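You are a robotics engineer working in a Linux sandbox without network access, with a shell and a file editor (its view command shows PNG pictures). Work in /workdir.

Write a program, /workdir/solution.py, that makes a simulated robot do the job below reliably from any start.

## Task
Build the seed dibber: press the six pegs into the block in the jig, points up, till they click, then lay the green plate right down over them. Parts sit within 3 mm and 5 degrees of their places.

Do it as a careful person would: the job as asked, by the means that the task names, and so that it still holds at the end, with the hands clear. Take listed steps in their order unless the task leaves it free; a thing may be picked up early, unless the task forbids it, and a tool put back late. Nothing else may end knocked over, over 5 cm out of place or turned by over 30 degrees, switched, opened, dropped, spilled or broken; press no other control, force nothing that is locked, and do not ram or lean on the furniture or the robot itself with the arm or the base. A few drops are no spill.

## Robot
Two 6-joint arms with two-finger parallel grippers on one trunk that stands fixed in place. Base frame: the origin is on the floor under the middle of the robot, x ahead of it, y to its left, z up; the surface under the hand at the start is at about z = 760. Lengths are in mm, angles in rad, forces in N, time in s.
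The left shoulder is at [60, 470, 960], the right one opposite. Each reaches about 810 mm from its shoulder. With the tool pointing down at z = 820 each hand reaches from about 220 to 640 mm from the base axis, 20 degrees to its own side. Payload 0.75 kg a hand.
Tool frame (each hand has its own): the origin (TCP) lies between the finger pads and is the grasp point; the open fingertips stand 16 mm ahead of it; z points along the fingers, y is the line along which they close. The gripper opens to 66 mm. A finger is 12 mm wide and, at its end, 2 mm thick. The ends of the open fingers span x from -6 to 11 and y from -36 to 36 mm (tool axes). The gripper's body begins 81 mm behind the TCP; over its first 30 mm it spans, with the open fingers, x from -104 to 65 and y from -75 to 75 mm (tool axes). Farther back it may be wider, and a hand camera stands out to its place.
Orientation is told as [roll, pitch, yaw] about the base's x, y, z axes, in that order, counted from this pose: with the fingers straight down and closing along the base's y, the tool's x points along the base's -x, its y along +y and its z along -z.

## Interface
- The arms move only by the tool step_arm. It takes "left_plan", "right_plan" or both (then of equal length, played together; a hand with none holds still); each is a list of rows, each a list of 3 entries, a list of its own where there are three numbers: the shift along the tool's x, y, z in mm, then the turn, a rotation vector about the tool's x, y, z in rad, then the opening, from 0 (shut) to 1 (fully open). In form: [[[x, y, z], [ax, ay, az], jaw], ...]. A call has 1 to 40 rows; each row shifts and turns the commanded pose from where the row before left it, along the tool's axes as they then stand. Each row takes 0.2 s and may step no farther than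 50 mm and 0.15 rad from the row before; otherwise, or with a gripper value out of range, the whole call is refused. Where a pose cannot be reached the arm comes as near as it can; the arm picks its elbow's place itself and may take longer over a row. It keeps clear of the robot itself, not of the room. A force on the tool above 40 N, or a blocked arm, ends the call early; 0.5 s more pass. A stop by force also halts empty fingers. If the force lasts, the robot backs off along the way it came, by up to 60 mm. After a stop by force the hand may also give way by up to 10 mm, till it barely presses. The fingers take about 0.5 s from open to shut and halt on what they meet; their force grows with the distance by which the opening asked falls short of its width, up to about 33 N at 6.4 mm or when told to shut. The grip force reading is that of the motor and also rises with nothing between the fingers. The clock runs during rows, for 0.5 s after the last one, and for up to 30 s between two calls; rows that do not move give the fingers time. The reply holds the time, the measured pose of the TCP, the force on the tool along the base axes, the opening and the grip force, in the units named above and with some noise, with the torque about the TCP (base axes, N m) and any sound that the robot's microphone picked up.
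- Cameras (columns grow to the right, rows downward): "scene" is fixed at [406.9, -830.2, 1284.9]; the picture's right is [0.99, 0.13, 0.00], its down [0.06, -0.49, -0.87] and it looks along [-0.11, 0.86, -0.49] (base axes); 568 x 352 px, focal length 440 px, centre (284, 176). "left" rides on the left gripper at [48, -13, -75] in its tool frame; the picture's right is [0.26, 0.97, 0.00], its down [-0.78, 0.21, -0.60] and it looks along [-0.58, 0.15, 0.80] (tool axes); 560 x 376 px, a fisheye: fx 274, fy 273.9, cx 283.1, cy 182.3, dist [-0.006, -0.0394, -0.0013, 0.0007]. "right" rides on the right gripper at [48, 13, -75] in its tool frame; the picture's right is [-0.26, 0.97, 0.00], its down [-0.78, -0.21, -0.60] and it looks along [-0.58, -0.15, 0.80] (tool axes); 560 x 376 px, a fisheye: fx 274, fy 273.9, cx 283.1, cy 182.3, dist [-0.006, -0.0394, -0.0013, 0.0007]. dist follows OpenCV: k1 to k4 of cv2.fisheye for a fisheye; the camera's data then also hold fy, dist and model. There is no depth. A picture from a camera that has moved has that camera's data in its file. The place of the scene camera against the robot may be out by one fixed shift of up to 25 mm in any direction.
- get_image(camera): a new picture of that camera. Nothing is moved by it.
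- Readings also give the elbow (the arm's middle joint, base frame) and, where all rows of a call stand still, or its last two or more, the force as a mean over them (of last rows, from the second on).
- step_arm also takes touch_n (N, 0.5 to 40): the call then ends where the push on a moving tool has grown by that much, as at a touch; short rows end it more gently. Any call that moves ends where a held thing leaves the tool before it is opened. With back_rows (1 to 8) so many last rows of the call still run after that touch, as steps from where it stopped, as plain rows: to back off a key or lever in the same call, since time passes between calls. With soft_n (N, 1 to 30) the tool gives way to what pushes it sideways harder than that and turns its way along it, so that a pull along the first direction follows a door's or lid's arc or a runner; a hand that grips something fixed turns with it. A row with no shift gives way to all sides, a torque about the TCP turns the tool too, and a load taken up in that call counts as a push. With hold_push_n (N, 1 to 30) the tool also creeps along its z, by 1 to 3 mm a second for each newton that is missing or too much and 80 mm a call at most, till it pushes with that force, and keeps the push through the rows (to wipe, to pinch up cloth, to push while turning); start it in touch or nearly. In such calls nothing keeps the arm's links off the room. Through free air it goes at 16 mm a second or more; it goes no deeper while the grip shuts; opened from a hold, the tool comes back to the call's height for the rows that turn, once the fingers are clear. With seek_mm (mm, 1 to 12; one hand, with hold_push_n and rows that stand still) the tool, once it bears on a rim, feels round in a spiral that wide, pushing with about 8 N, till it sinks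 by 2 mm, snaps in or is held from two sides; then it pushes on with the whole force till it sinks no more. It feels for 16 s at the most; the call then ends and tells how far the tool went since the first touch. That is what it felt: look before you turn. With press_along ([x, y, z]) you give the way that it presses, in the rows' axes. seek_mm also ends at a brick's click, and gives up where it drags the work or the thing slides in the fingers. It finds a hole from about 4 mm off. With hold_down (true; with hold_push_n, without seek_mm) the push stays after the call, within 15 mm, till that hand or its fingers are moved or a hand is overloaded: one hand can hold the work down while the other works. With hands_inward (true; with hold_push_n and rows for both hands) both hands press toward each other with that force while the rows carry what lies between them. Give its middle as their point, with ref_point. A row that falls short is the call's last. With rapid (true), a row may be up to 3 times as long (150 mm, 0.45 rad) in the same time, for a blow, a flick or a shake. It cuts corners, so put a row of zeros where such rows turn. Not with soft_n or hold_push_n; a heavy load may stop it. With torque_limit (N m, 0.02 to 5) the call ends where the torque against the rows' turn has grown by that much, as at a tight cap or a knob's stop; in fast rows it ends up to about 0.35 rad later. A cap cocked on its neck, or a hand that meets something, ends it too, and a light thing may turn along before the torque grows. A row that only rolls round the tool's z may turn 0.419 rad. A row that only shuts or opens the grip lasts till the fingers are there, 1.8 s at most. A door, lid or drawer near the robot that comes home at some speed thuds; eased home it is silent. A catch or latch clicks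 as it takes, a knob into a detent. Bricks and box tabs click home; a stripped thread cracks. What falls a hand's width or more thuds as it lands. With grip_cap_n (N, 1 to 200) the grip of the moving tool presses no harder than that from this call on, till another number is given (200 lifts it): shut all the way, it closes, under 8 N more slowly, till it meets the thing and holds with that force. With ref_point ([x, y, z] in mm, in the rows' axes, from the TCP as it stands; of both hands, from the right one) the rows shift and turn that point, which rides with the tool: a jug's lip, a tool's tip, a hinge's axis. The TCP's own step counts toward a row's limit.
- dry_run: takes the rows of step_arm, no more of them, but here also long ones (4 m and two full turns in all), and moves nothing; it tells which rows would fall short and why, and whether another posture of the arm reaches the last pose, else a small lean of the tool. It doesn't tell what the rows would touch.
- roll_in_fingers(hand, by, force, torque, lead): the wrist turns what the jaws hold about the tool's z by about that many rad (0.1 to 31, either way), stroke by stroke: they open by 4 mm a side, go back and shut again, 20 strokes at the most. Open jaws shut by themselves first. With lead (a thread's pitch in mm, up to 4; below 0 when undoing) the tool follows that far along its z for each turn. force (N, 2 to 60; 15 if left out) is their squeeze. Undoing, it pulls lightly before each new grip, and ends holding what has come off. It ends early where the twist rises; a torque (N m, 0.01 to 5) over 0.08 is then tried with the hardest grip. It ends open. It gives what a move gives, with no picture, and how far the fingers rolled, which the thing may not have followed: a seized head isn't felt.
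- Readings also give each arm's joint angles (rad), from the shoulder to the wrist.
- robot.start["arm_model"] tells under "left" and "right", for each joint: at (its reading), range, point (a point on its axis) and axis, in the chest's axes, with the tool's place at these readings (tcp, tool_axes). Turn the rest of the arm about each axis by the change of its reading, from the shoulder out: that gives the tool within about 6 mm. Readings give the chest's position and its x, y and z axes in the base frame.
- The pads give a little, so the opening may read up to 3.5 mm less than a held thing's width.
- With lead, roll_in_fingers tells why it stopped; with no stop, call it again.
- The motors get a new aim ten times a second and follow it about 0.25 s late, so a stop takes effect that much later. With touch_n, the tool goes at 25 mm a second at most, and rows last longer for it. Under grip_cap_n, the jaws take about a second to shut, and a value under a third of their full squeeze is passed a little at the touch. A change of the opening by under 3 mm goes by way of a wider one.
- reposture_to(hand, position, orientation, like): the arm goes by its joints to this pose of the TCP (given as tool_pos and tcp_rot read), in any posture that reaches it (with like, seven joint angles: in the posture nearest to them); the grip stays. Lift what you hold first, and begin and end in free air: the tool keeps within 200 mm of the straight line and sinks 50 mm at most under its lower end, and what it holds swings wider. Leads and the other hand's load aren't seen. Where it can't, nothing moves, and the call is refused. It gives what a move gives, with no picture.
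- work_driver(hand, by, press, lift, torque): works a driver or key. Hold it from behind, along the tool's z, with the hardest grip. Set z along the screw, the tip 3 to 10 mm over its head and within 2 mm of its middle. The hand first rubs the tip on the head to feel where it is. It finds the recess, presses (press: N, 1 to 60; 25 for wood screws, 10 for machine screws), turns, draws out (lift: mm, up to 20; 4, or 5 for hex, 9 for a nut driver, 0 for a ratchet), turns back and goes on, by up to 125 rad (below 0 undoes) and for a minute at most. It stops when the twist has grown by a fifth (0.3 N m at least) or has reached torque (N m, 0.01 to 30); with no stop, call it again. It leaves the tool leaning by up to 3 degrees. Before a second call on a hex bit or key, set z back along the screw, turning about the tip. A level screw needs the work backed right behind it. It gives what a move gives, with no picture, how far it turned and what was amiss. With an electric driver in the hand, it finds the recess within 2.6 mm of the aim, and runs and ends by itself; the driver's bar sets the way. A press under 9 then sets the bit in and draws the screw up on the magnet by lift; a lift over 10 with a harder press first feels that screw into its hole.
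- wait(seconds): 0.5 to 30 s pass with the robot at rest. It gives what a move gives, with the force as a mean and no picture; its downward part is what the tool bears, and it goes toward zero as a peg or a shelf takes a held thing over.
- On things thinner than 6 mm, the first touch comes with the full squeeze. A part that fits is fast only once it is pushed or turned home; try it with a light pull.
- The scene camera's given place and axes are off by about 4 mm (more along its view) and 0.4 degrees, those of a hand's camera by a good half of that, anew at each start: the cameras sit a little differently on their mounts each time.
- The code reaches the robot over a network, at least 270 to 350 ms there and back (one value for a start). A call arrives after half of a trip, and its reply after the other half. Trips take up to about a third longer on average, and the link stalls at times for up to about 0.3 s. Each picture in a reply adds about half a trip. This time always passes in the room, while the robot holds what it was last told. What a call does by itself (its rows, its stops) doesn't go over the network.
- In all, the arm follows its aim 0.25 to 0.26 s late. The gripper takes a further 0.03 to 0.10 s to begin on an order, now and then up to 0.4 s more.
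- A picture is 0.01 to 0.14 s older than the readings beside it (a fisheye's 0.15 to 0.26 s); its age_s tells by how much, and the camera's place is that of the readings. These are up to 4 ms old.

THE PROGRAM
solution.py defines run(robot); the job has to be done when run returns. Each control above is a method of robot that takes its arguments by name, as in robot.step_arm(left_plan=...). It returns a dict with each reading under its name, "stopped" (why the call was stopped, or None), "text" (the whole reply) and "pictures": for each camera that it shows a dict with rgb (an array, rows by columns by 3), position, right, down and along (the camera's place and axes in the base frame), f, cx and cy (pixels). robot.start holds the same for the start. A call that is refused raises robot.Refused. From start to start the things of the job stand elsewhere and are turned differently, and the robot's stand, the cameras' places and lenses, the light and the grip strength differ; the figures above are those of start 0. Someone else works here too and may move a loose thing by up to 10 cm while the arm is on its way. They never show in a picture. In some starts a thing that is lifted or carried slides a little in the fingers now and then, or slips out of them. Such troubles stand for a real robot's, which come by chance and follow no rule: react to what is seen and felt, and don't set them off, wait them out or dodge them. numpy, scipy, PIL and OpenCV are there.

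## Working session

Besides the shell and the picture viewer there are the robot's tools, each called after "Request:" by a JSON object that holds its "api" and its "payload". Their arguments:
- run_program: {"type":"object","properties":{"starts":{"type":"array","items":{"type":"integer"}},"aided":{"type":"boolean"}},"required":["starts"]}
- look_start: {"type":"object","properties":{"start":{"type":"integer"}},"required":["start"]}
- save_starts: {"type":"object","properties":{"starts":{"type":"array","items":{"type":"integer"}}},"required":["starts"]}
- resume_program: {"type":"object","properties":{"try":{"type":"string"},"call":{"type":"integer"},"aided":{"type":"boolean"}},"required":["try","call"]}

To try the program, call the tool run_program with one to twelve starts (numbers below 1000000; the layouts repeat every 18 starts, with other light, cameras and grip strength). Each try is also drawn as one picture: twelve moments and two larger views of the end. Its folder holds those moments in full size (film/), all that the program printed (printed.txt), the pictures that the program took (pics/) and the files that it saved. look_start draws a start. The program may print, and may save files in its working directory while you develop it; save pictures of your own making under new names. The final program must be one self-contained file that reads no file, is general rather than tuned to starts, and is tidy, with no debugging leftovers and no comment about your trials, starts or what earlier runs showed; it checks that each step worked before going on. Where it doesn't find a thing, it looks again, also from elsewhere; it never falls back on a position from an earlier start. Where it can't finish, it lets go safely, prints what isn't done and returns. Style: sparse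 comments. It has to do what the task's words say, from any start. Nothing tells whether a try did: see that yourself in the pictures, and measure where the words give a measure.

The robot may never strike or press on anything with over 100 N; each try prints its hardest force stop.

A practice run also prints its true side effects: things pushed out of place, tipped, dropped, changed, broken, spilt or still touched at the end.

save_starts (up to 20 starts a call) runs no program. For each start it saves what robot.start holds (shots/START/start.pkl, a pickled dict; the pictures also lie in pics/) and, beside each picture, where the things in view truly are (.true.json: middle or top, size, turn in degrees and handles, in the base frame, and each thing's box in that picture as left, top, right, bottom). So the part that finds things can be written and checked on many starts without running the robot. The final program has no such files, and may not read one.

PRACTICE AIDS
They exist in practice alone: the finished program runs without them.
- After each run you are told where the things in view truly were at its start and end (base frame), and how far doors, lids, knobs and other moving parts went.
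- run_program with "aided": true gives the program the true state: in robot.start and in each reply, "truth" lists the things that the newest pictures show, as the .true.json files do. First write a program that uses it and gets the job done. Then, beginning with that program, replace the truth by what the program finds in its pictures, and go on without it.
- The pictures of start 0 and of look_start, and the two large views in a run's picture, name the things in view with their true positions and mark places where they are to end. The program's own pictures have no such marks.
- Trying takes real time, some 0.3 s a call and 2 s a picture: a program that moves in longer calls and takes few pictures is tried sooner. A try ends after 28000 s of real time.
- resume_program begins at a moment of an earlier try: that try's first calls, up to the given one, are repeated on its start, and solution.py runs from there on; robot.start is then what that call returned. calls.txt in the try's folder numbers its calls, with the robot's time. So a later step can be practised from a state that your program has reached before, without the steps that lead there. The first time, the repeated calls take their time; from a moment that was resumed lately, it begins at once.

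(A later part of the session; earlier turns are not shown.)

```bash
cd /workdir/dev && cat arm.py bench.py devtools.py
```

```text
OPEN, AJAR = 66.0, 28.0


class Setback(Exception):
    pass


def attitude(azimuth, lean=0.0):
    """Tool axes with the camera facing along azimuth and the fingers leaning that way."""
    return rot(Z * azimuth) @ rot(-Y * lean) @ DOWN


def raised(T, height):
    return pose(Z * height) @ T


class Arm:
    FRICTION = np.array([2.3, 20, 5, 2.5, 3, 3]) / 1000
    STIFFNESS = np.array([100, 250, 250, 28, 50, 10]) * 1000

    def __init__(self, robot, side, cal):
        self.robot, self.side, self.cal, self.shoulder = robot, side, cal, cal.shoulders[side]
        self.reply, self.clicks = robot.start, 0
        self.held, self.plate, self.load = None, None, np.zeros((0, 3))
        T = cam_pose(robot.start["pictures"][side]) @ inv(MOUNT[side])
        self.bias = self.reply[side + "_tool_pos"] - T[:3, 3]
        self.q, self.jaw = ik(self.shoulder, T), OPEN
        self.command, self.way = self.q.copy(), np.zeros(6)
        self.lag = np.c_[np.zeros(6), self.FRICTION]
        self.lag_cov = np.array([np.diag([f + 0.002, 0.3 * f]) ** 2 for f in self.FRICTION])

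    @property
    def tool(self):
        return self.cal.tool(self.side, self.q)

    @property
    def opening(self):
        return self.reply[self.side + "_grip_width"]

    @property
    def lead(self):
        return self.lag[:, 0] + self.way * self.lag[:, 1]

    @property
    def body(self):
        return np.vstack([hand_points(max(self.jaw, AJAR)), self.load])

    def view(self, pic=None):
        pic = pic or self.robot.get_image(camera=self.side)["pictures"][self.side]
        self.q = ik(self.shoulder, cam_pose(pic) @ inv(MOUNT[self.side]))
        view = View(self.side, pic, self.q, OPEN if self.opening > OPEN - 1 else self.opening)
        self.cal.locate(view)
        return view

    def play(self, commands, still=1, **options):
        """Sends motor commands as rows; False if the robot broke off."""
        poses = [fk(self.shoulder, q) for q in [self.command] + list(commands)]
        rows = []
        for a, b in zip(poses, poses[1:]):
            step = inv(a) @ b
            turn = rotvec(step[:3, :3])
            n = int(max(norm(step[:3, 3]) / 49, norm(turn) / 0.148)) + 1
            rows += [(rot(-turn * i / n) @ step[:3, 3] / n, turn / n) for i in range(n)]
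        rows += [(np.zeros(3), np.zeros(3))] * still
        rows = [[shift.tolist(), turn.tolist(), self.jaw / OPEN] for shift, turn in rows]
        self.command = commands[-1] if len(commands) else self.command
        for i in range(0, len(rows), 40):
            self.reply = self.robot.step_arm(**{self.side + "_plan": rows[i:i + 40]}, **options)
            self.q = ik(self.shoulder, pose(-self.bias) @ read_pose(self.reply, self.side))
            self.clicks += bool(re.search(r"heard:.*(snap|click)", self.reply["text"]))
            if self.reply["stopped"] or "out of reach" in self.reply["text"]:
                self.command, self.way = self.q.copy(), np.zeros(6)
                self.lag_cov[:, 0, 0] += self.FRICTION ** 2
                return False
        return True

    def follow(self, path):
        """Takes the motors along a path, leading each by what its friction holds back."""
        commands, turned_at, start = [], self.q.copy(), self.q
        for before, q in zip([self.q] + path, path):
            way = np.where(abs(q - before) > 1e-4, np.sign(q - before), self.way)
            turned_at, self.way = np.where(way != self.way, before, turned_at), way
            commands.append(q + self.lead)
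        if not self.play(commands):
            raise Setback("the %s arm was stopped: %s" % (self.side, self.reply["stopped"] or "out of reach"))
        for j in range(6):
            self.lag_cov[j, 0, 0] += 1e-5 * norm(self.q - start)
            if (self.q[j] - turned_at[j]) * self.way[j] > 0.006:
                h = np.array([1, self.way[j]])
                gain = self.lag_cov[j] @ h / (h @ self.lag_cov[j] @ h + 0.0015 ** 2)
                self.lag[j] += gain * (self.command[j] - self.q[j] - h @ self.lag[j])
                self.lag_cov[j] -= np.outer(gain, h @ self.lag_cov[j])

    def line(self, start, goal, step):
        turn = rotvec(start[:3, :3].T @ goal[:3, :3])
        n = int(max(norm(goal[:3, 3] - start[:3, 3]) / step, norm(turn) / 0.1)) + 1
        return list(self.cal.joints(self.side, np.array([
            pose(start[:3, 3] * (1 - u) + goal[:3, 3] * u, start[:3, :3] @ rot(turn * u))
            for u in np.arange(1, n + 1) / n])))

    def move(self, goal, step=12):
        self.follow(self.line(self.tool, goal, step))

    def approach(self, goal, tolerance, tries=3):
        """Comes slowly down to goal, and anew with a better aim while it ends too far to one side."""
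        aim = goal
        for _ in range(tries):
            over = raised(aim, 11)
            self.follow(self.line(self.tool, over, 9) + self.line(over, aim, 2))
            miss = self.tool[:3, 3] - goal[:3, 3]
            explained = self.cal.tool(self.side, self.command - self.lead)
            LOG("approach", miss, self.tool[:3, 3] - explained[:3, 3])
            if norm(miss * [1, 1, 0.4]) < tolerance:
                break
            aim = pose(0.5 * (explained[:3, 3] - self.tool[:3, 3])) @ goal

    def press(self, T, forces):
        """Bears straight down at T, by the give of each joint, with one force after the other till a click."""
        clicks, trim, self.way = self.clicks, np.zeros(6), np.eye(6)[1]
        for force in forces:
            height = self.tool[2, 3] - T[2, 3]
            if self.clicks > clicks or height < -6:
                break
            trim += 0.5 * (self.cal.joints(self.side, raised(T, height)) - self.q)
            q = self.cal.joints(self.side, raised(T, min(height, 0)))
            goal = q + self.lead + trim - force * jacobian(self.shoulder, q)[2] / self.STIFFNESS
            done = self.play(list(np.linspace(self.command, goal, 4)[1:]), 2)
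            LOG("press", force, self.tool[:3, 3] - T[:3, 3], (self.q - q) * 1000, trim * 1000, self.reply.get(self.side + "_mean force"), self.clicks, self.opening)
            if not done:
                break

    def relax(self):
        self.way = np.zeros(6)
        self.play(list(np.linspace(self.command, self.q + self.lag[:, 0], 3)[1:]), 0)

    def grip(self, opening):
        self.jaw = opening
        self.play([], 2)
        if opening:
            self.held, self.plate, self.load = None, None, np.zeros((0, 3))

    def strain(self, T):
        """A cost for holding the tool at T that is infinite beyond the joints' ranges."""
        _, upper, bend, roll, pitch, twist = np.moveaxis(self.cal.joints(self.side, T), -1, 0)
        room = np.array([3 * (1.18 - upper), bend - BEND - 0.3, 2 - abs(roll), pitch - 0.35, 2 * (2.14 - pitch),
                         2 * (2.9 - abs(twist))])
        cost = 2 * (np.maximum(1 - room / 0.3, 0) ** 2).sum(0) + 0.7 * roll ** 2 + 0.08 * twist ** 2
        return np.where(room.min(0) > 0, cost, np.inf)

    def bearing(self, point):
        return math.atan2(*(point - self.shoulder)[1::-1])

    def within_reach(self, T, strain=np.inf):
        inward = -rot(Z * self.bearing(T[:3, 3]))[:, 0]
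        options = np.array([pose(inward * d) @ T for d in range(0, 400, 4)])
        costs = self.strain(options)
        if not np.isfinite(costs).any():
            raise Setback("a pose is out of reach")
        return options[(costs < costs.min() + strain).argmax()]

    def swing(self, goal):
        """Goes by the joints, without dipping below the lower end of the way."""
        self.cal.play[self.side] = np.zeros(6)
        end, body = self.cal.joints(self.side, goal), self.body
        floor = min(apply(T, body)[:, 2].min() for T in (self.tool, goal))
        n = int(max(norm(goal[:3, 3] - self.tool[:3, 3]) / 32, abs(end - self.q).max() / 0.135)) + 2
        path = []
        for u in np.r_[np.arange(1, n) / (n - 0.7), 1]:
            q = self.q + (end - self.q) * u
            T = self.cal.tool(self.side, q)
            T = raised(T, max(0, floor - apply(T, body)[:, 2].min()))
            path.append(self.cal.joints(self.side, T) if np.isfinite(self.strain(T)) else q)
        self.follow(path)


SAFE_HEIGHT = TABLE + 84
JIG = np.array([146.0, 82, 18])


def box_distance(pts, T, size):
    p = apply(inv(T), pts)
    out = np.concatenate([abs(p[..., :2]) - size[:2] / 2, p[..., 2:]], -1)
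    return norm(np.maximum(out, 0)) + np.minimum(out.max(-1), 0)


class Bench:
    """What is known of the things on the table, and the ways to look at them."""

    def __init__(self, robot):
        start = robot.start
        chest = np.round(start["chest position"])
        self.cal = Calibration({s: chest + start["arm_model"][s]["point"][1] for s in SIDES})
        self.left, self.right = self.arms = [Arm(robot, side, self.cal) for side in SIDES]
        self.pegs, self.lost, self.plate = [], [], None
        self.parked, self.filled, self.clicked = set(), set(), set()
        for arm in (self.right, self.left):
            self.cal.add(arm.view(start["pictures"][arm.side]))

    @property
    def boxes(self):
        boxes = [(self.cal.place(b), b.size) for b in BOARDS] + [(raised(self.cal.place(BLOCK), -12), JIG)]
        return boxes + ([] if self.plate is None else [(self.plate, PLATE.size)])

    def middle(self, board):
        return self.cal.place(board)[:3, 3]

    def seat(self, board, i):
        return Peg(apply(self.cal.place(board), board.holes[i] - Z * TENON))

    def clearance(self, tools, opening=AJAR, boxes=None):
        """How far the hand stays from the table and the boards at each of these poses."""
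        hand = hand_points(opening) @ tools[:, :3, :3].swapaxes(1, 2) + tools[:, None, :3, 3]
        gaps, low = hand[..., 2] - TABLE, hand[..., 2] < BLOCK.top + 6
        gaps[low] = np.min([gaps[low]] + [box_distance(hand[low], T, size) for T, size in boxes or self.boxes], 0)
        # The far side of the table holds other things, which aren't mapped.
        astray = (hand[..., 0] > self.middle(BLOCK)[0] + 100) & (hand[..., 2] < SAFE_HEIGHT)
        return np.where(astray, np.minimum(gaps, 0), gaps).min(1)

    def above(self, arm, T):
        return raised(T, max(0, SAFE_HEIGHT - apply(T, arm.body)[:, 2].min()))

    def rise(self, arm):
        goal = self.above(arm, arm.tool)
        height = goal[2, 3] - arm.tool[2, 3]
        if height > 4:
            clear = raised(arm.tool, min(height, 16))
            arm.follow(arm.line(arm.tool, clear, 5.5) + arm.line(clear, arm.within_reach(goal), 15))

    def park(self, arm):
        if arm not in self.parked:
            self.rise(arm)
            arm.swing(pose(arm.shoulder + [270, 40 * np.sign(arm.shoulder[1]), 30], attitude(0)))
            self.parked.add(arm)

    def travel(self, arm, goal, opening=0):
        self.park(self.left if arm is self.right else self.right)
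        self.parked.discard(arm)
        self.rise(arm)
        arm.jaw = opening
        arm.swing(arm.within_reach(self.above(arm, goal)))

    def snap(self, arm):
        view = arm.view()
        self.cal.add(view)
        return view

    def look(self, arm, target, turn, lean, distance):
        R, eye = attitude(arm.bearing(target) + turn, lean), MOUNT[arm.side][:3, 3]
        sight = unit(np.array([-0.36, -eye[1] / 120, 0.93]))
        goal = self.above(arm, pose(target - R @ (eye + distance * sight), R))
        self.travel(arm, arm.within_reach(goal, 0.5), OPEN)
        return self.snap(arm)

    def scan(self, near):
        """Views of the table, beginning with the parts next to that point."""
        spots = np.array([(x, y, TABLE) for x in (320, 470) for y in range(-480, 400, 160)])
        spots = [np.r_[near[:2], TABLE]] + sorted(spots, key=lambda spot: norm(spot - near))
        for spot, (turn, lean) in itertools.product(spots, ((0.9, 0), (-0.7, 0.1))):
            yield self.look(self.left if spot[1] > 0 else self.right, spot, turn, lean, 240)

    def survey(self):
        for board, arm in ((BLOCK, self.right), (RACK, self.left)):
            views = self.scan(arm.tool[:3, 3] + 70 * X)
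            if board not in self.cal.known and not any(board in self.cal.known for _ in views):
                raise Setback("the %s was not found" % board.name)
        for board, *how in ((RACK, 1.9, -0.2, 230), (RACK, 0.8, 0, 220), (RACK, 0, 0.45, 230), (BLOCK, 0, 0.3, 260),
                            (RACK, -0.8, -0.1, 220), (RACK, -1.9, 0.1, 220)):
            self.look(self.left, self.middle(board), *how)
        for board, *how in ((BLOCK, -1.5, 0, 190), (BLOCK, -0.3, -0.35, 190), (BLOCK, 0, 0.45, 200),
                            (RACK, 0, 0.3, 240), (RACK, 0.9, 0.1, 240), (BLOCK, 2.0, 0, 190)):
            self.look(self.right, self.middle(board), *how)
        views = self.cal.pending
        self.cal.settle()
        self.note_pegs(views)
        plates = [T for T in map(find_plate, views) if T is not None]
        self.plate = plates[-1] if plates else None

    def at_rest(self, peg):
        """The seen peg put exactly on what bears it."""
        if 20 < peg.tilt < 70:
            return peg
        upright, middle = peg.tilt <= 20, peg.at(22)
        axis = Z if upright else unit(peg.axis * [1, 1, 0])
        levels = [TABLE] + [T[2, 3] for T, size in self.boxes if box_distance(middle * [1, 1, 0], T, size) < 0]
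        if upright and len(levels) > 1:
            levels.append(RACK.top - TENON)
        heights = np.array(levels) + (22 if upright else PEG_RADIUS)
        height = heights[abs(heights - middle[2]).argmin()]
        return Peg(np.r_[middle[:2], height] - 22 * axis, axis) if abs(height - middle[2]) < 4 else peg

    @property
    def missing(self):
        return 6 - len(self.pegs) - len(self.filled)

    def note_pegs(self, views):
        known = self.pegs + [self.seat(BLOCK, i).moved(pose(Z * h)) for i in self.filled for h in (0, 5)]
        for peg in sorted(find_pegs(views, self.boxes, known), key=lambda p: -p.support)[:self.missing]:
            LOG("found", peg.foot, peg.axis * 10, peg.support, peg.share)
            gaps = [norm(peg.foot - self.seat(BLOCK, i).at(2)) for i in range(6)]
            if min(gaps) < 6:
                self.filled.add(int(np.argmin(gaps)))
            else:
                self.pegs.append(self.at_rest(peg))

    def lose(self, peg):
        self.pegs.remove(peg)
        self.lost.append(peg.foot)

    def search_pegs(self, limit=None):
        views = []
        near, self.lost = self.lost[-1] if self.lost else self.middle(RACK), []
        for view in itertools.islice(self.scan(near), limit):
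            views.append(view)
            if len(views) % 2 == 0:
                self.pegs = [p for p in self.pegs if not all(absent(v, p, self.boxes) for v in views[-2:])]
                self.note_pegs(views[-6:])
                if not self.missing:
                    return

    def search_plate(self):
        near = self.middle(BLOCK) - 200 * Y if self.plate is None else self.plate[:3, 3]
        for view in self.scan(near):
            T = find_plate(view)
            if T is not None:
                self.plate = T
                return
        raise Setback("the plate was not found")

import pickle,sys
np.set_printoptions(precision=1,suppress=True,linewidth=200)
_S=dict(t=0,n=0,k=0)
def LOG(*a): print('%d/%.0f'%(_S['n'],_S['t']),*a,file=_S['f'],flush=True)
def said(r): return [l for l in r['text'].split('\n') if not l.startswith(('left_','right_','chest','time','right joints','left joints'))]
def CHECKPOINT(J):
    pk=lambda p: p and (p.foot,p.axis)
    pickle.dump(dict(x=J.cal.x,cov=J.cal.cov,play=J.cal.play,arms=[{k:(pk(v) if k=='held' else v) for k,v in a.__dict__.items() if k not in('robot','cal')} for a in J.arms],pegs=[pk(p) for p in J.pegs],parked=[a in J.parked for a in J.arms],rest={k:v for k,v in J.__dict__.items() if k not in('robot','cal','arms','left','right','pegs','parked')}),open('c%d.pkl'%_S['n'],'wb'))
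    LOG('--- checkpoint',sorted(J.filled),sorted(J.clicked))
class Spy:
    def __init__(s,r): s.r=r; s.start=r.start; s.Refused=r.Refused
    def step_arm(s,**k):
        r=s.r.step_arm(**k); _S['n']+=1; _S['t']=r['time']
        if said(r): LOG('said',said(r))
        return r
    def get_image(s,**k):
        r=s.r.get_image(**k); _S['n']+=1
        if 'heard' in r.get('text',''): LOG('img said',r['text'])
        return r
_run=run
_print=print
def print(*a,**k):
    if 'file' not in k: _print('%d/%.0f >>>'%(_S['n'],_S['t']),*a,file=_S['f'],flush=True)
    _print(*a,**k)
def load(robot,run_dir,n):
    d=pickle.load(open('/workdir/runs/%s/c%d.pkl'%(run_dir,n),'rb')); robot.start=pickle.load(open('/workdir/shots/0/start.pkl','rb')); J=Job(robot); cal=J.cal
    cal.x=d['x'];cal.prior=cal.x.copy();cal.posterior=cal.cov=d['cov'];cal.settled=True;cal.known=set(BOARDS);cal.play=d['play']; _S['n']=n
    for a,s in zip(J.arms,d['arms']): a.__dict__.update(s); a.held=a.held and Peg(*a.held)
    J.pegs=[Peg(*p) for p in d['pegs']]; J.parked={a for a,p in zip(J.arms,d['parked']) if p}; J.__dict__.update(d['rest'])
    return J
def run(robot):
    _S['f']=open('log.txt','w'); robot=Spy(robot)
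    if RESUME: resumed(load(robot,*RESUME))
    else: _run(robot)
def resumed(J): J.build()
RESUME=None
```

```bash
cd /workdir/dev && cat plan.py pegs.py plate.py
```

```text
FINGERTIP, GRIP_POINT, GRIP_HEIGHT = np.array([3.4, 0, 16]), np.array([3.4, 0, 12.5]), 22.0
LEANS = np.radians(np.r_[-120:-60:10, -60:61:5, 70:121:10])
GRIPS = np.array([[pose(Z * GRIP_HEIGHT, attitude(math.radians(spin), lean)) @ pose(-GRIP_POINT)
                   for spin in range(0, 360, 15)] for lean in LEANS])
DETOUR, HOPELESS = 7.0, 200.0


def crowding(gap):
    return (np.maximum(9 - gap, 0) / 4) ** 2 + 8 * np.maximum(2 - gap, 0)


def detour_cost(peg):
    return DETOUR * (1 if peg.upright else 2.5)


class Station:
    """A place of a peg, with the cost of holding it there for each arm, lean and spin."""

    def __init__(self, bench, peg, neighbours):
        tools = peg.frame() @ GRIPS
        lifted = raised(tools, SAFE_HEIGHT - peg.foot[2])
        self.base = np.array([np.maximum(arm.strain(tools), arm.strain(lifted)) for arm in bench.arms])
        self.base[:, tools[..., 2, 2] > -0.5] = np.inf
        usable = np.isfinite(self.base).any(0)
        R, p = tools[usable][:, :3, :3], tools[usable][:, None, :3, 3]
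        gap, slant = bench.clearance(tools[usable]), np.arccos(np.minimum(-R[:, 2, 2], 1))
        self.base[:, usable] += np.where(gap < -0.5, np.inf, 0.3 * np.maximum(5 - gap, 0) ** 2) + 5 * slant ** 2
        self.base += bench.variety * np.random.random(self.base.shape)
        self.hindrance = {}
        for other in neighbours:
            if other is not peg and norm(other.foot - peg.foot) < 200:
                cost = crowding((hand_distance((other.at(STATIONS) - p) @ R, AJAR) - STATION_RADII).min(1))
                if cost.any():
                    self.hindrance[other] = np.zeros(usable.shape)
                    self.hindrance[other][usable] = cost
        self.memo = {}

    def costs(self, present):
        return self.base + sum(cost for other, cost in self.hindrance.items() if other in present)

    def by_lean(self, present):
        key = present.intersection(self.hindrance)
        if key not in self.memo:
            self.memo[key] = self.costs(key).min(2)
        return self.memo[key]

    def grip(self, present, arm, lean):
        return GRIPS[lean, self.costs(present)[arm, lean].argmin()]


class Planner:
    """Chooses which peg goes where next, so that all the rest can still be reached."""

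    def __init__(self, bench):
        self.bench = bench
        self.seats = [bench.seat(BLOCK, i) for i in range(6)]
        self.free = [seat for i, seat in enumerate(self.seats) if i not in bench.filled]
        self.present = frozenset(bench.pegs + [self.seats[i] for i in bench.filled])
        self.station = functools.cache(lambda peg: Station(bench, peg, bench.pegs + self.seats))
        self.best = functools.cache(self.search)

    def search(self, present):
        options = []
        for peg, seat in itertools.product(self.bench.pegs, self.free):
            if peg in present and seat not in present:
                rest = present - {peg}
                take, put = self.station(peg).by_lean(rest), self.station(seat).by_lean(rest)
                cost = min((take + put).min(), take.min() + detour_cost(peg) + put.min(), HOPELESS)
                options.append((cost + 0.98 * self.best(rest | {seat})[0], peg, seat))
        return min(options, key=lambda o: o[0], default=(0, None, None))

    def spare_places(self, present, lying):
        """Free holes of the rack and free spots of the table, as (peg, hole or None)."""
        bench = self.bench
        others = np.array([Z * 1e4] + [p.at(h) for p in present for h in (5, 25, 45)]) * [1, 1, 0] + Z * TABLE
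        holes = [(bench.seat(RACK, i), (RACK, i)) for i in range(6)]
        places = [(seat, hole) for seat, hole in holes if norm((others - seat.foot)[:, :2]).min() > 25]
        spots = np.array([(x, y, TABLE) for x in range(290, 480, 20) for y in range(-260, 261, 20)], float)
        room = np.min([norm(spots[:, None] - others).min(1) - 10] + [box_distance(spots, *b) for b in bench.boxes], 0)
        far = np.max([norm(spots - arm.shoulder) for arm in bench.arms], 0)
        spots = spots[np.argsort(np.maximum(far, 580) + 8 * np.maximum(38 - room, 0) - 0.2 * room)[:4]]
        places += [(Peg(spot), None) for spot in spots]
        return places + [(Peg(spots[0] + Z * PEG_RADIUS - 26 * axis, axis), None) for axis in circle(12) if lying]

    def detour(self, take, present, lying):
        """The best place to put a peg down for a new grip, given what each grip costs where it is."""
        onward = np.min([self.station(seat).by_lean(present) for seat in self.free], 0)
        options, onward = [], [onward]
        for place, hole in self.spare_places(present, lying):
            there = self.station(place).by_lean(present)
            rest = min((there + (onward[0] if place.upright else onward)).min(), 40)
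            options.append(((take + there).min() + rest + (hole is None), place, hole))
            onward.append(there + rest + DETOUR)
        return min(options, key=lambda o: o[0])

    def choose(self, take, place, present):
        both = take + self.station(place).by_lean(present)
        if not np.isfinite(both).any():
            raise Setback("a peg is out of reach")
        return np.unravel_index(both.argmin(), both.shape)

    def next_move(self):
        """The arm, the peg, its grip, and the place, its hole and the grip there."""
        _, peg, place = self.best(self.present)
        rest, hole = self.present - {peg}, (BLOCK, self.seats.index(place))
        take, put = self.station(peg).by_lean(rest), self.station(place).by_lean(rest)
        direct = (take + put).min()
        if direct > take.min() + detour_cost(peg) + put.min():
            cost, *spare = self.detour(take, rest, not peg.upright)
            if cost + DETOUR / 2 < direct:
                place, hole = spare
        arm, lean = self.choose(take, place, rest)
        LOG("plan", round(self.best(self.present)[0], 1), SIDES[arm], peg.foot, round(peg.tilt), "->", place.foot, hole and (hole[0].name, hole[1]), "lean", np.degrees(LEANS[lean]).round(), "direct", direct.round(1), take[arm, lean].round(1), self.station(place).by_lean(rest)[arm, lean].round(1))
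        return (self.bench.arms[arm], peg, self.station(peg).grip(rest, arm, lean),
                (place, hole, self.station(place).grip(rest, arm, lean)))

    def place_for_held(self, arm):
        take = np.full((2, len(LEANS)), np.inf)
        take[self.bench.arms.index(arm), (GRIPS[:, 0, 2, :3] @ arm.held.axis).argmax()] = 0
        _, place, hole = self.detour(take, self.present, True)
        return place, hole, self.station(place).grip(self.present, *self.choose(take, place, self.present))

    def grip_in_block(self, i):
        station, rest = self.station(self.seats[i]), self.present - {self.seats[i]}
        arm, lean = self.choose(0, self.seats[i], rest)
        return self.bench.arms[arm], station.grip(rest, arm, lean)


PEG_LENGTH, TENON, PEG_RADIUS = 52.0, 12.0, 7.5
PEG_PARTS = (((0, 4.1), (1.2, 5.0), (TENON, 5.0)), ((TENON, PEG_RADIUS), (32, PEG_RADIUS), (PEG_LENGTH, 1.7)))
STATIONS = np.linspace(3, 49, 12)
STATION_RADII = np.interp(STATIONS, *np.array(PEG_PARTS[0] + PEG_PARTS[1]).T)


class Peg:
    def __init__(self, foot, axis=Z):
        self.foot, self.axis = np.array(foot, float), unit(np.array(axis, float))

    def at(self, height):
        return self.foot + np.multiply.outer(height, self.axis)

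    def moved(self, T):
        return Peg(apply(T, self.foot), T[:3, :3] @ self.axis)

    def frame(self):
        side = unit(np.cross(self.axis, X) if abs(self.axis[2]) > 0.7 else np.cross(Z, self.axis))
        return pose(self.foot, np.c_[np.cross(side, self.axis), side, self.axis])

    @property
    def tilt(self):
        return math.degrees(math.acos(np.clip(self.axis[2], -1, 1)))

    @property
    def upright(self):
        return self.tilt < 20


def masks(view):
    """Where the picture has the pegs' colour, and where fingers or the lens' rim hide the room."""
    if "masks" not in view.cache:
        grid = np.stack(np.meshgrid(np.arange(260, 520, 10), np.arange(-400, 300, 10), [TABLE]), -1).reshape(-1, 3)
        c = sample(view.smooth, view.pixels(grid))
        c = c[(c.min(1) > 120) & (c[:, 2] > 0.7 * c[:, 0]) & (c.max(1) < 248)]
        c = c[c[:, 1] >= np.percentile(c[:, 1], 40)] if len(c) > 20 else np.array([[1.08, 1, 0.92]])
        r, g, b = np.moveaxis(view.smooth / np.median(c / c[:, 1:2], 0) + 2, -1, 0)
        red, yellow = np.log(r / g), np.log(g / b)
        peg = ((red > 0.15) & (yellow < 1.08 * red) & (g < 125) & (r > 10)).astype(np.uint8)
        blind = cv2.circle(np.ones_like(peg), (int(view.lens.c[0]), 100), 170, 0, -1)
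        for sign, (a, b) in itertools.product((-1, 1), itertools.pairwise(slices(hand_parts(view.opening)[0]))):
            corners = [(x, sign * y, z) for z, *span in (a, b) for x in span[:2] for y in span[2:]]
            px = view.lens.project(apply(inv(view.cam) @ view.tool, corners))
            cv2.fillConvexPoly(blind, cv2.convexHull(px.astype(np.int32)), 1)
        blind = cv2.dilate(blind, np.ones((5, 5))) & (abs(r - g) < 0.1 * g + 4) & (view.smooth.max(2) < 100)
        blind = cv2.dilate(cv2.medianBlur(blind, 5), np.ones((5, 5)))
        blind[[0, -1]] = blind[:, [0, -1]] = 1
        view.cache["masks"] = cv2.medianBlur(peg, 3), blind
    return view.cache["masks"]


def hidden(view, pts, boxes):
    out = sample(1 - masks(view)[1], view.pixels(pts)) == 0
    for T, size in boxes:
        p, eye = apply(inv(T), pts), apply(inv(T), view.cam[:3, 3])
        d = eye - p + 1e-9
        a, b = (size * [-0.5, -0.5, -1] - p) / d, (size * [0.5, 0.5, 0] - p) / d
        out |= np.maximum(np.minimum(a, b).max(-1), 1e-4) < np.maximum(a, b).min(-1)
    return out


def hulls(view, peg):
    out = []
    for part in PEG_PARTS:
        pts = np.vstack([circle(40) * r + Z * h for h, r in part])
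        px = view.pixels(apply(peg.frame(), pts)).astype(np.float32)
        order = cv2.convexHull(px, returnPoints=False).ravel()
        out.append((pts[order], px[order]))
    return out


def outline(view, peg):
    """Points of the peg's silhouette in its own frame, with their outward directions in the picture."""
    parts, pts, normals = hulls(view, peg), [], []
    for (corners, px), (_, other) in zip(parts, parts[::-1]):
        sides = np.roll(px, -1, 0) - px + 1e-9
        ends = np.cumsum(norm(sides))
        for s in np.arange(0, ends[-1], max(2.0, ends[-1] / 60)):
            i = int(np.searchsorted(ends, s))
            u = 1 - (ends[i] - s) / norm(sides[i])
            if cv2.pointPolygonTest(other, (px[i] + u * sides[i]).tolist(), True) < -1:
                pts.append(corners[i] * (1 - u) + corners[(i + 1) % len(px)] * u)
                normals.append([sides[i, 1], -sides[i, 0]])
    return np.array(pts).reshape(-1, 3), unit(np.array(normals).reshape(-1, 2))


def outline_edges(view, peg, boxes, reach):
    pts, out = outline(view, peg)
    if not len(pts):
        return pts, out, out, 0
    if "pallor" not in view.cache:
        r, g, _ = np.moveaxis(np.log(cv2.GaussianBlur(view.linear, (0, 0), 0.6) + 6), -1, 0)
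        view.cache["pallor"] = 3.5 * g - 2.5 * r
    world = apply(peg.frame(), pts)
    px = view.pixels(world)
    edge = view.edges(view.cache["pallor"], px, out, reach)
    inner, outer = (sample(view.cache["pallor"], edge + out * d) for d in (-2.5, 2))
    near_peg = sample(cv2.dilate(masks(view)[0], np.ones((5, 5))), edge - 2 * out) > 0
    open_ = ~hidden(view, world, boxes) & (sample(masks(view)[1], edge) == 0)
    open_ &= sample(view.linear[..., 1], edge + 2 * out) >= view.cache.get("darkest", 4)
    good = open_ & near_peg & (outer > inner + 0.5) & (norm(edge - px) < reach - 0.8)
    return pts[good], edge[good], out[good], open_.sum()


def fit_peg(views, peg, boxes, spread, reaches=(6, 4, 3)):
    """Fits the silhouette. spread: how far x, y, z (mm) and the two tilts (rad) may be off."""
    T, x, spread = peg.frame() @ pose(Z * 22), np.zeros(5), np.array(spread, float)

    def frame(x):
        d = x * spread
        return pose(d[:3]) @ T @ pose(R=rot([d[3], d[4], 0])) @ pose(-Z * 22)
    for reach in reaches:
        now = Peg([0, 0, 0]).moved(frame(x))
        spin = inv(frame(x)) @ now.frame()
        edges = [outline_edges(v, now, boxes, reach) for v in views]

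        def errors(x):
            gaps = [((v.pixels(apply(frame(x) @ spin, p)) - e) * n).sum(1) for v, (p, e, n, _) in zip(views, edges)]
            gaps = np.concatenate(gaps) / 0.5
            return np.r_[x, np.sign(gaps) * np.sqrt(np.log1p(gaps ** 2))]
        result = least_squares(errors, x, max_nfev=12, x_scale="jac")
        x = result.x
    fitted = Peg([0, 0, 0]).moved(frame(x))
    fitted.support = int((abs(result.fun[5:]) < 1.1).sum())
    fitted.share = fitted.support / max(1, sum(e[3] for e in edges))
    return fitted


def refit_peg(view, peg, boxes):
    """The resting peg as this view shows it, or None if it isn't there."""
    turn = 1e-4 if peg.upright else 0.15
    fitted = fit_peg([view], peg, boxes, (3, 3, 0.01, turn, 1e-4), (9, 5, 3))
    if fitted.support >= 10 and fitted.share > 0.3:
        return fitted
    LOG("weak fit", fitted.support, fitted.share)
    return peg if sample(masks(view)[0], view.pixels(peg.at(STATIONS[4:11]))).mean() > 0.8 else None


def held_peg(view, mount, expected):
    """The peg between the fingers, in the tool's frame."""
    close = copy.copy(view)
    clear = np.zeros(view.img.shape[:2], np.uint8)
    close.cam, close.cache = mount, {"masks": (clear + 1, clear), "darkest": 10}

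    def best(turn):
        fits = {slide: fit_peg([close], Peg(expected.foot - view.tool[2, :3] * slide, expected.axis), [],
                               (2, 0.6, 1.5, 0.003, turn), (12, 6, 3)) for slide in (0, 5, -5)}
        return fits[max(fits, key=lambda slide: fits[slide].support - 0.7 * abs(slide))]
    straight, turned = best(0.004), best(0.08)
    peg = turned if turned.support > 1.3 * straight.support + 4 else straight
    LOG("   held", expected.foot, "->", peg.foot - expected.foot, (peg.axis - expected.axis) * 57.3, straight.support, turned.support)
    return peg if peg.support >= 10 else expected


def absent(view, peg, boxes):
    pts = peg.at(STATIONS[3:9])
    open_ = ~hidden(view, pts, boxes) & (norm(pts - view.cam[:3, 3]) < 280)
    return open_.all() and not sample(cv2.dilate(masks(view)[0], np.ones((7, 7))), view.pixels(pts)).any()


def find_pegs(views, boxes, known=()):
    """All pegs, in any attitude, that at least two of the views agree on, apart from the known ones."""
    axes = np.vstack([circle(n) * math.sin(t) + Z * math.cos(t)
                      for t, n in ((0, 1), (0.4, 8), (0.8, 12), (1.2, 16), (math.pi / 2, 24))])
    depth, left, blobs = [], [], []
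    for view in views:
        peg, blind = masks(view)
        depth.append((ndimage.distance_transform_edt(peg | blind)
                      - ndimage.distance_transform_edt(1 - (peg | blind))).astype(np.float32))
        left.append(peg.copy())
        _, labels, stats, middles = cv2.connectedComponentsWithStats(peg)
        for i in range(1, len(stats)):
            p = view.on_plane(middles[i], TABLE + 25)
            far = norm(p - view.cam[:3, 3])
            if far < 420 and 45 < stats[i, 4] * (far / view.lens.f[0]) ** 2 < 1100 and 200 < p[0] < 680:
                blobs.append((far, view, left[-1], np.nonzero(labels == i), middles[i]))

    def judge(feet, directions):
        pts = feet[:, None] + directions[:, None] * STATIONS[:, None]
        votes = []
        for view, inside, fresh in zip(views, depth, left):
            px, far = view.pixels(pts), norm(pts - view.cam[:3, 3])
            short = np.clip(0.6 * STATION_RADII - (sample(inside, px) + 0.7) * far / view.lens.f[0], 0, 9)
            score = sample(fresh, px) - short / 4
            votes.append((score * (~hidden(view, pts, boxes) & (far < 420))).mean(1))
        return np.array(votes)

    def explain(peg):
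        for view, fresh in zip(views, left):
            for _, px in hulls(view, peg):
                cv2.fillConvexPoly(fresh, px.round().astype(np.int32), 0)
                cv2.polylines(fresh, [px.round().astype(np.int32)], True, 0, 3)
    for peg in known:
        explain(peg)
    found = []
    for _, view, fresh, area, middle in sorted(blobs, key=lambda b: b[0]):
        if fresh[area].mean() < 0.7:
            continue
        centres = np.array([view.on_plane(middle, TABLE + h) for h in np.arange(7.5, 56, 3)])
        directions = np.tile(axes, (len(centres), 1))
        feet = np.repeat(centres, len(axes), 0) - 25 * directions
        totals = judge(feet, directions).sum(0)
        if totals.max() < 0.5:
            continue
        kinds = (True, directions[:, 2] > 0.99, directions[:, 2] < 0.01)
        guesses = [Peg(feet[i], directions[i]) for i in {np.where(kind, totals, -99).argmax() for kind in kinds}]
        guesses += [Peg(g.at(50), -g.axis) for g in guesses if g.tilt > 50]
        peg = max((fit_peg(views, g, boxes, (5, 5, 5, 0.3, 0.3), (7, 5)) for g in guesses), key=lambda p: p.support)
        peg = max((fit_peg(views, Peg(peg.at(h), peg.axis), boxes, (5, 5, 5, 0.3, 0.3), (5, 3))
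                   for h in ((0,) if peg.share > 0.7 else (0, -6, 6))), key=lambda p: p.support)
        votes = judge(peg.foot[None], peg.axis[None])
        if (votes > 0.3).sum() >= 2 and votes.sum() > 0.8 and peg.share > 0.3:
            found.append(peg)
            explain(peg)
    return found


def shifted(T, x):
    return T @ pose(x[:3], rot(x[3:] / 50))


def plate_face(view):
    """Where the picture shows the plate's face, without the darker walls."""
    if "face" not in view.cache:
        green, level = PLATE.coloured(view.smooth).astype(np.uint8), view.smooth[..., 1]
        top = cv2.dilate(cv2.erode(green, np.ones((5, 5))) * level, np.ones((25, 25)))
        view.cache["face"] = green * ((level > 0.72 * top) & (top > 0))
    return view.cache["face"]


def plate_edges(holes):
    """Points on the edges of the plate's face and their directions away from it."""
    edges = [((out / 2 + u * np.cross(Z, out)) * PLATE.size, out) for out, n in ((X, 12), (Y, 24), (-X, 12), (-Y, 24))
             for u in np.linspace(-0.45, 0.45, n)]
    edges += [(hole + PLATE.bore * out, -out) for hole in PLATE.holes for out in circle(12) if holes]
    return np.array(edges).swapaxes(0, 1)


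def fit_plate(views, T, spread, pegs=(), reaches=(16, 8, 3)):
    """The plate's pose from the edges of its face, and the share of them that the views confirm."""
    pts, away = plate_edges(not pegs)
    x, spread = np.zeros(6), np.array(spread, float)
    guides = [cv2.GaussianBlur(1 - plate_face(view).astype(np.float32), (0, 0), 1) for view in views]
    covers = [masks(view)[1].copy() for view in views]
    for (view, cover), peg in itertools.product(zip(views, covers), pegs):
        for _, px in hulls(view, peg):
            cv2.fillConvexPoly(cover, px.round().astype(np.int32), 1)
            cv2.polylines(cover, [px.round().astype(np.int32)], True, 1, 7)
    for reach in reaches:
        marks = []
        for view, guide, cover in zip(views, guides, covers):
            px, ahead = (view.pixels(apply(shifted(T, x * spread), pts + d)) for d in (0, np.cross(Z, away)))
            out = unit(ahead - px + 1e-9)[:, ::-1] * [-1, 1]
            edge = view.edges(guide, px, out, reach)
            good = (sample(guide, edge + 2 * out) > sample(guide, edge - 2.5 * out) + 0.5) & (sample(cover, edge) == 0)
            marks.append((view, pts[good], edge[good], out[good]))

        def errors(x):
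            gaps = [((v.pixels(apply(shifted(T, x * spread), p)) - e) * n).sum(1) for v, p, e, n in marks]
            gaps = np.concatenate(gaps) * 5 / reach
            return np.r_[x, np.sign(gaps) * np.sqrt(np.log1p(gaps ** 2))]
        result = least_squares(errors, x, max_nfev=20)
        x = result.x
    return shifted(T, x * spread), (abs(result.fun[6:]) < 1.3).sum() / len(pts) / len(views)


def refit_plate(view, T):
    fits = [fit_plate([view], pose(-Z * drop) @ T, [5] * 6) for drop in (0, 8)]
    T, share = max(fits, key=lambda fit: fit[1])
    return T if share > 0.4 else None


def find_plate(view):
    fits = []
    for contour in cv2.findContours(plate_face(view), cv2.RETR_EXTERNAL, cv2.CHAIN_APPROX_NONE)[0]:
        flat = view.on_plane(contour[:, 0], PLATE.top)
        middle, sides, turn = cv2.minAreaRect(flat[:, :2].astype(np.float32))
        if min(sides) < 25 or not 70 < max(sides) < 190 or norm(flat - view.cam[:3, 3]).min() > 350:
            continue
        level = pose([*middle, PLATE.top], rot(Z * math.radians(turn + 90 * (sides[0] < sides[1]))))
        signs = np.array([[1, 1, 0], [1, -1, 0], [-1, 1, 0], [-1, -1, 0]])
        corners = contour[(apply(inv(level), flat) @ signs.T).argmax(0), 0]
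        for tilt in (0, -25, 25):
            x = least_squares(lambda x: (view.pixels(apply(shifted(level, x), signs * PLATE.size / 2)) - corners).ravel(),
                              [0, 0, 0, tilt, 0, 0]).x
            fits.append(fit_plate([view], shifted(level, x), [10] * 6, reaches=(8, 5, 3)))
        fits.append(fit_plate([view], level, [10] * 6))
    T, share = max(fits, key=lambda fit: fit[1], default=(None, 0))
    LOG("find_plate", round(share, 2))
    return T if share > 0.45 else None
```

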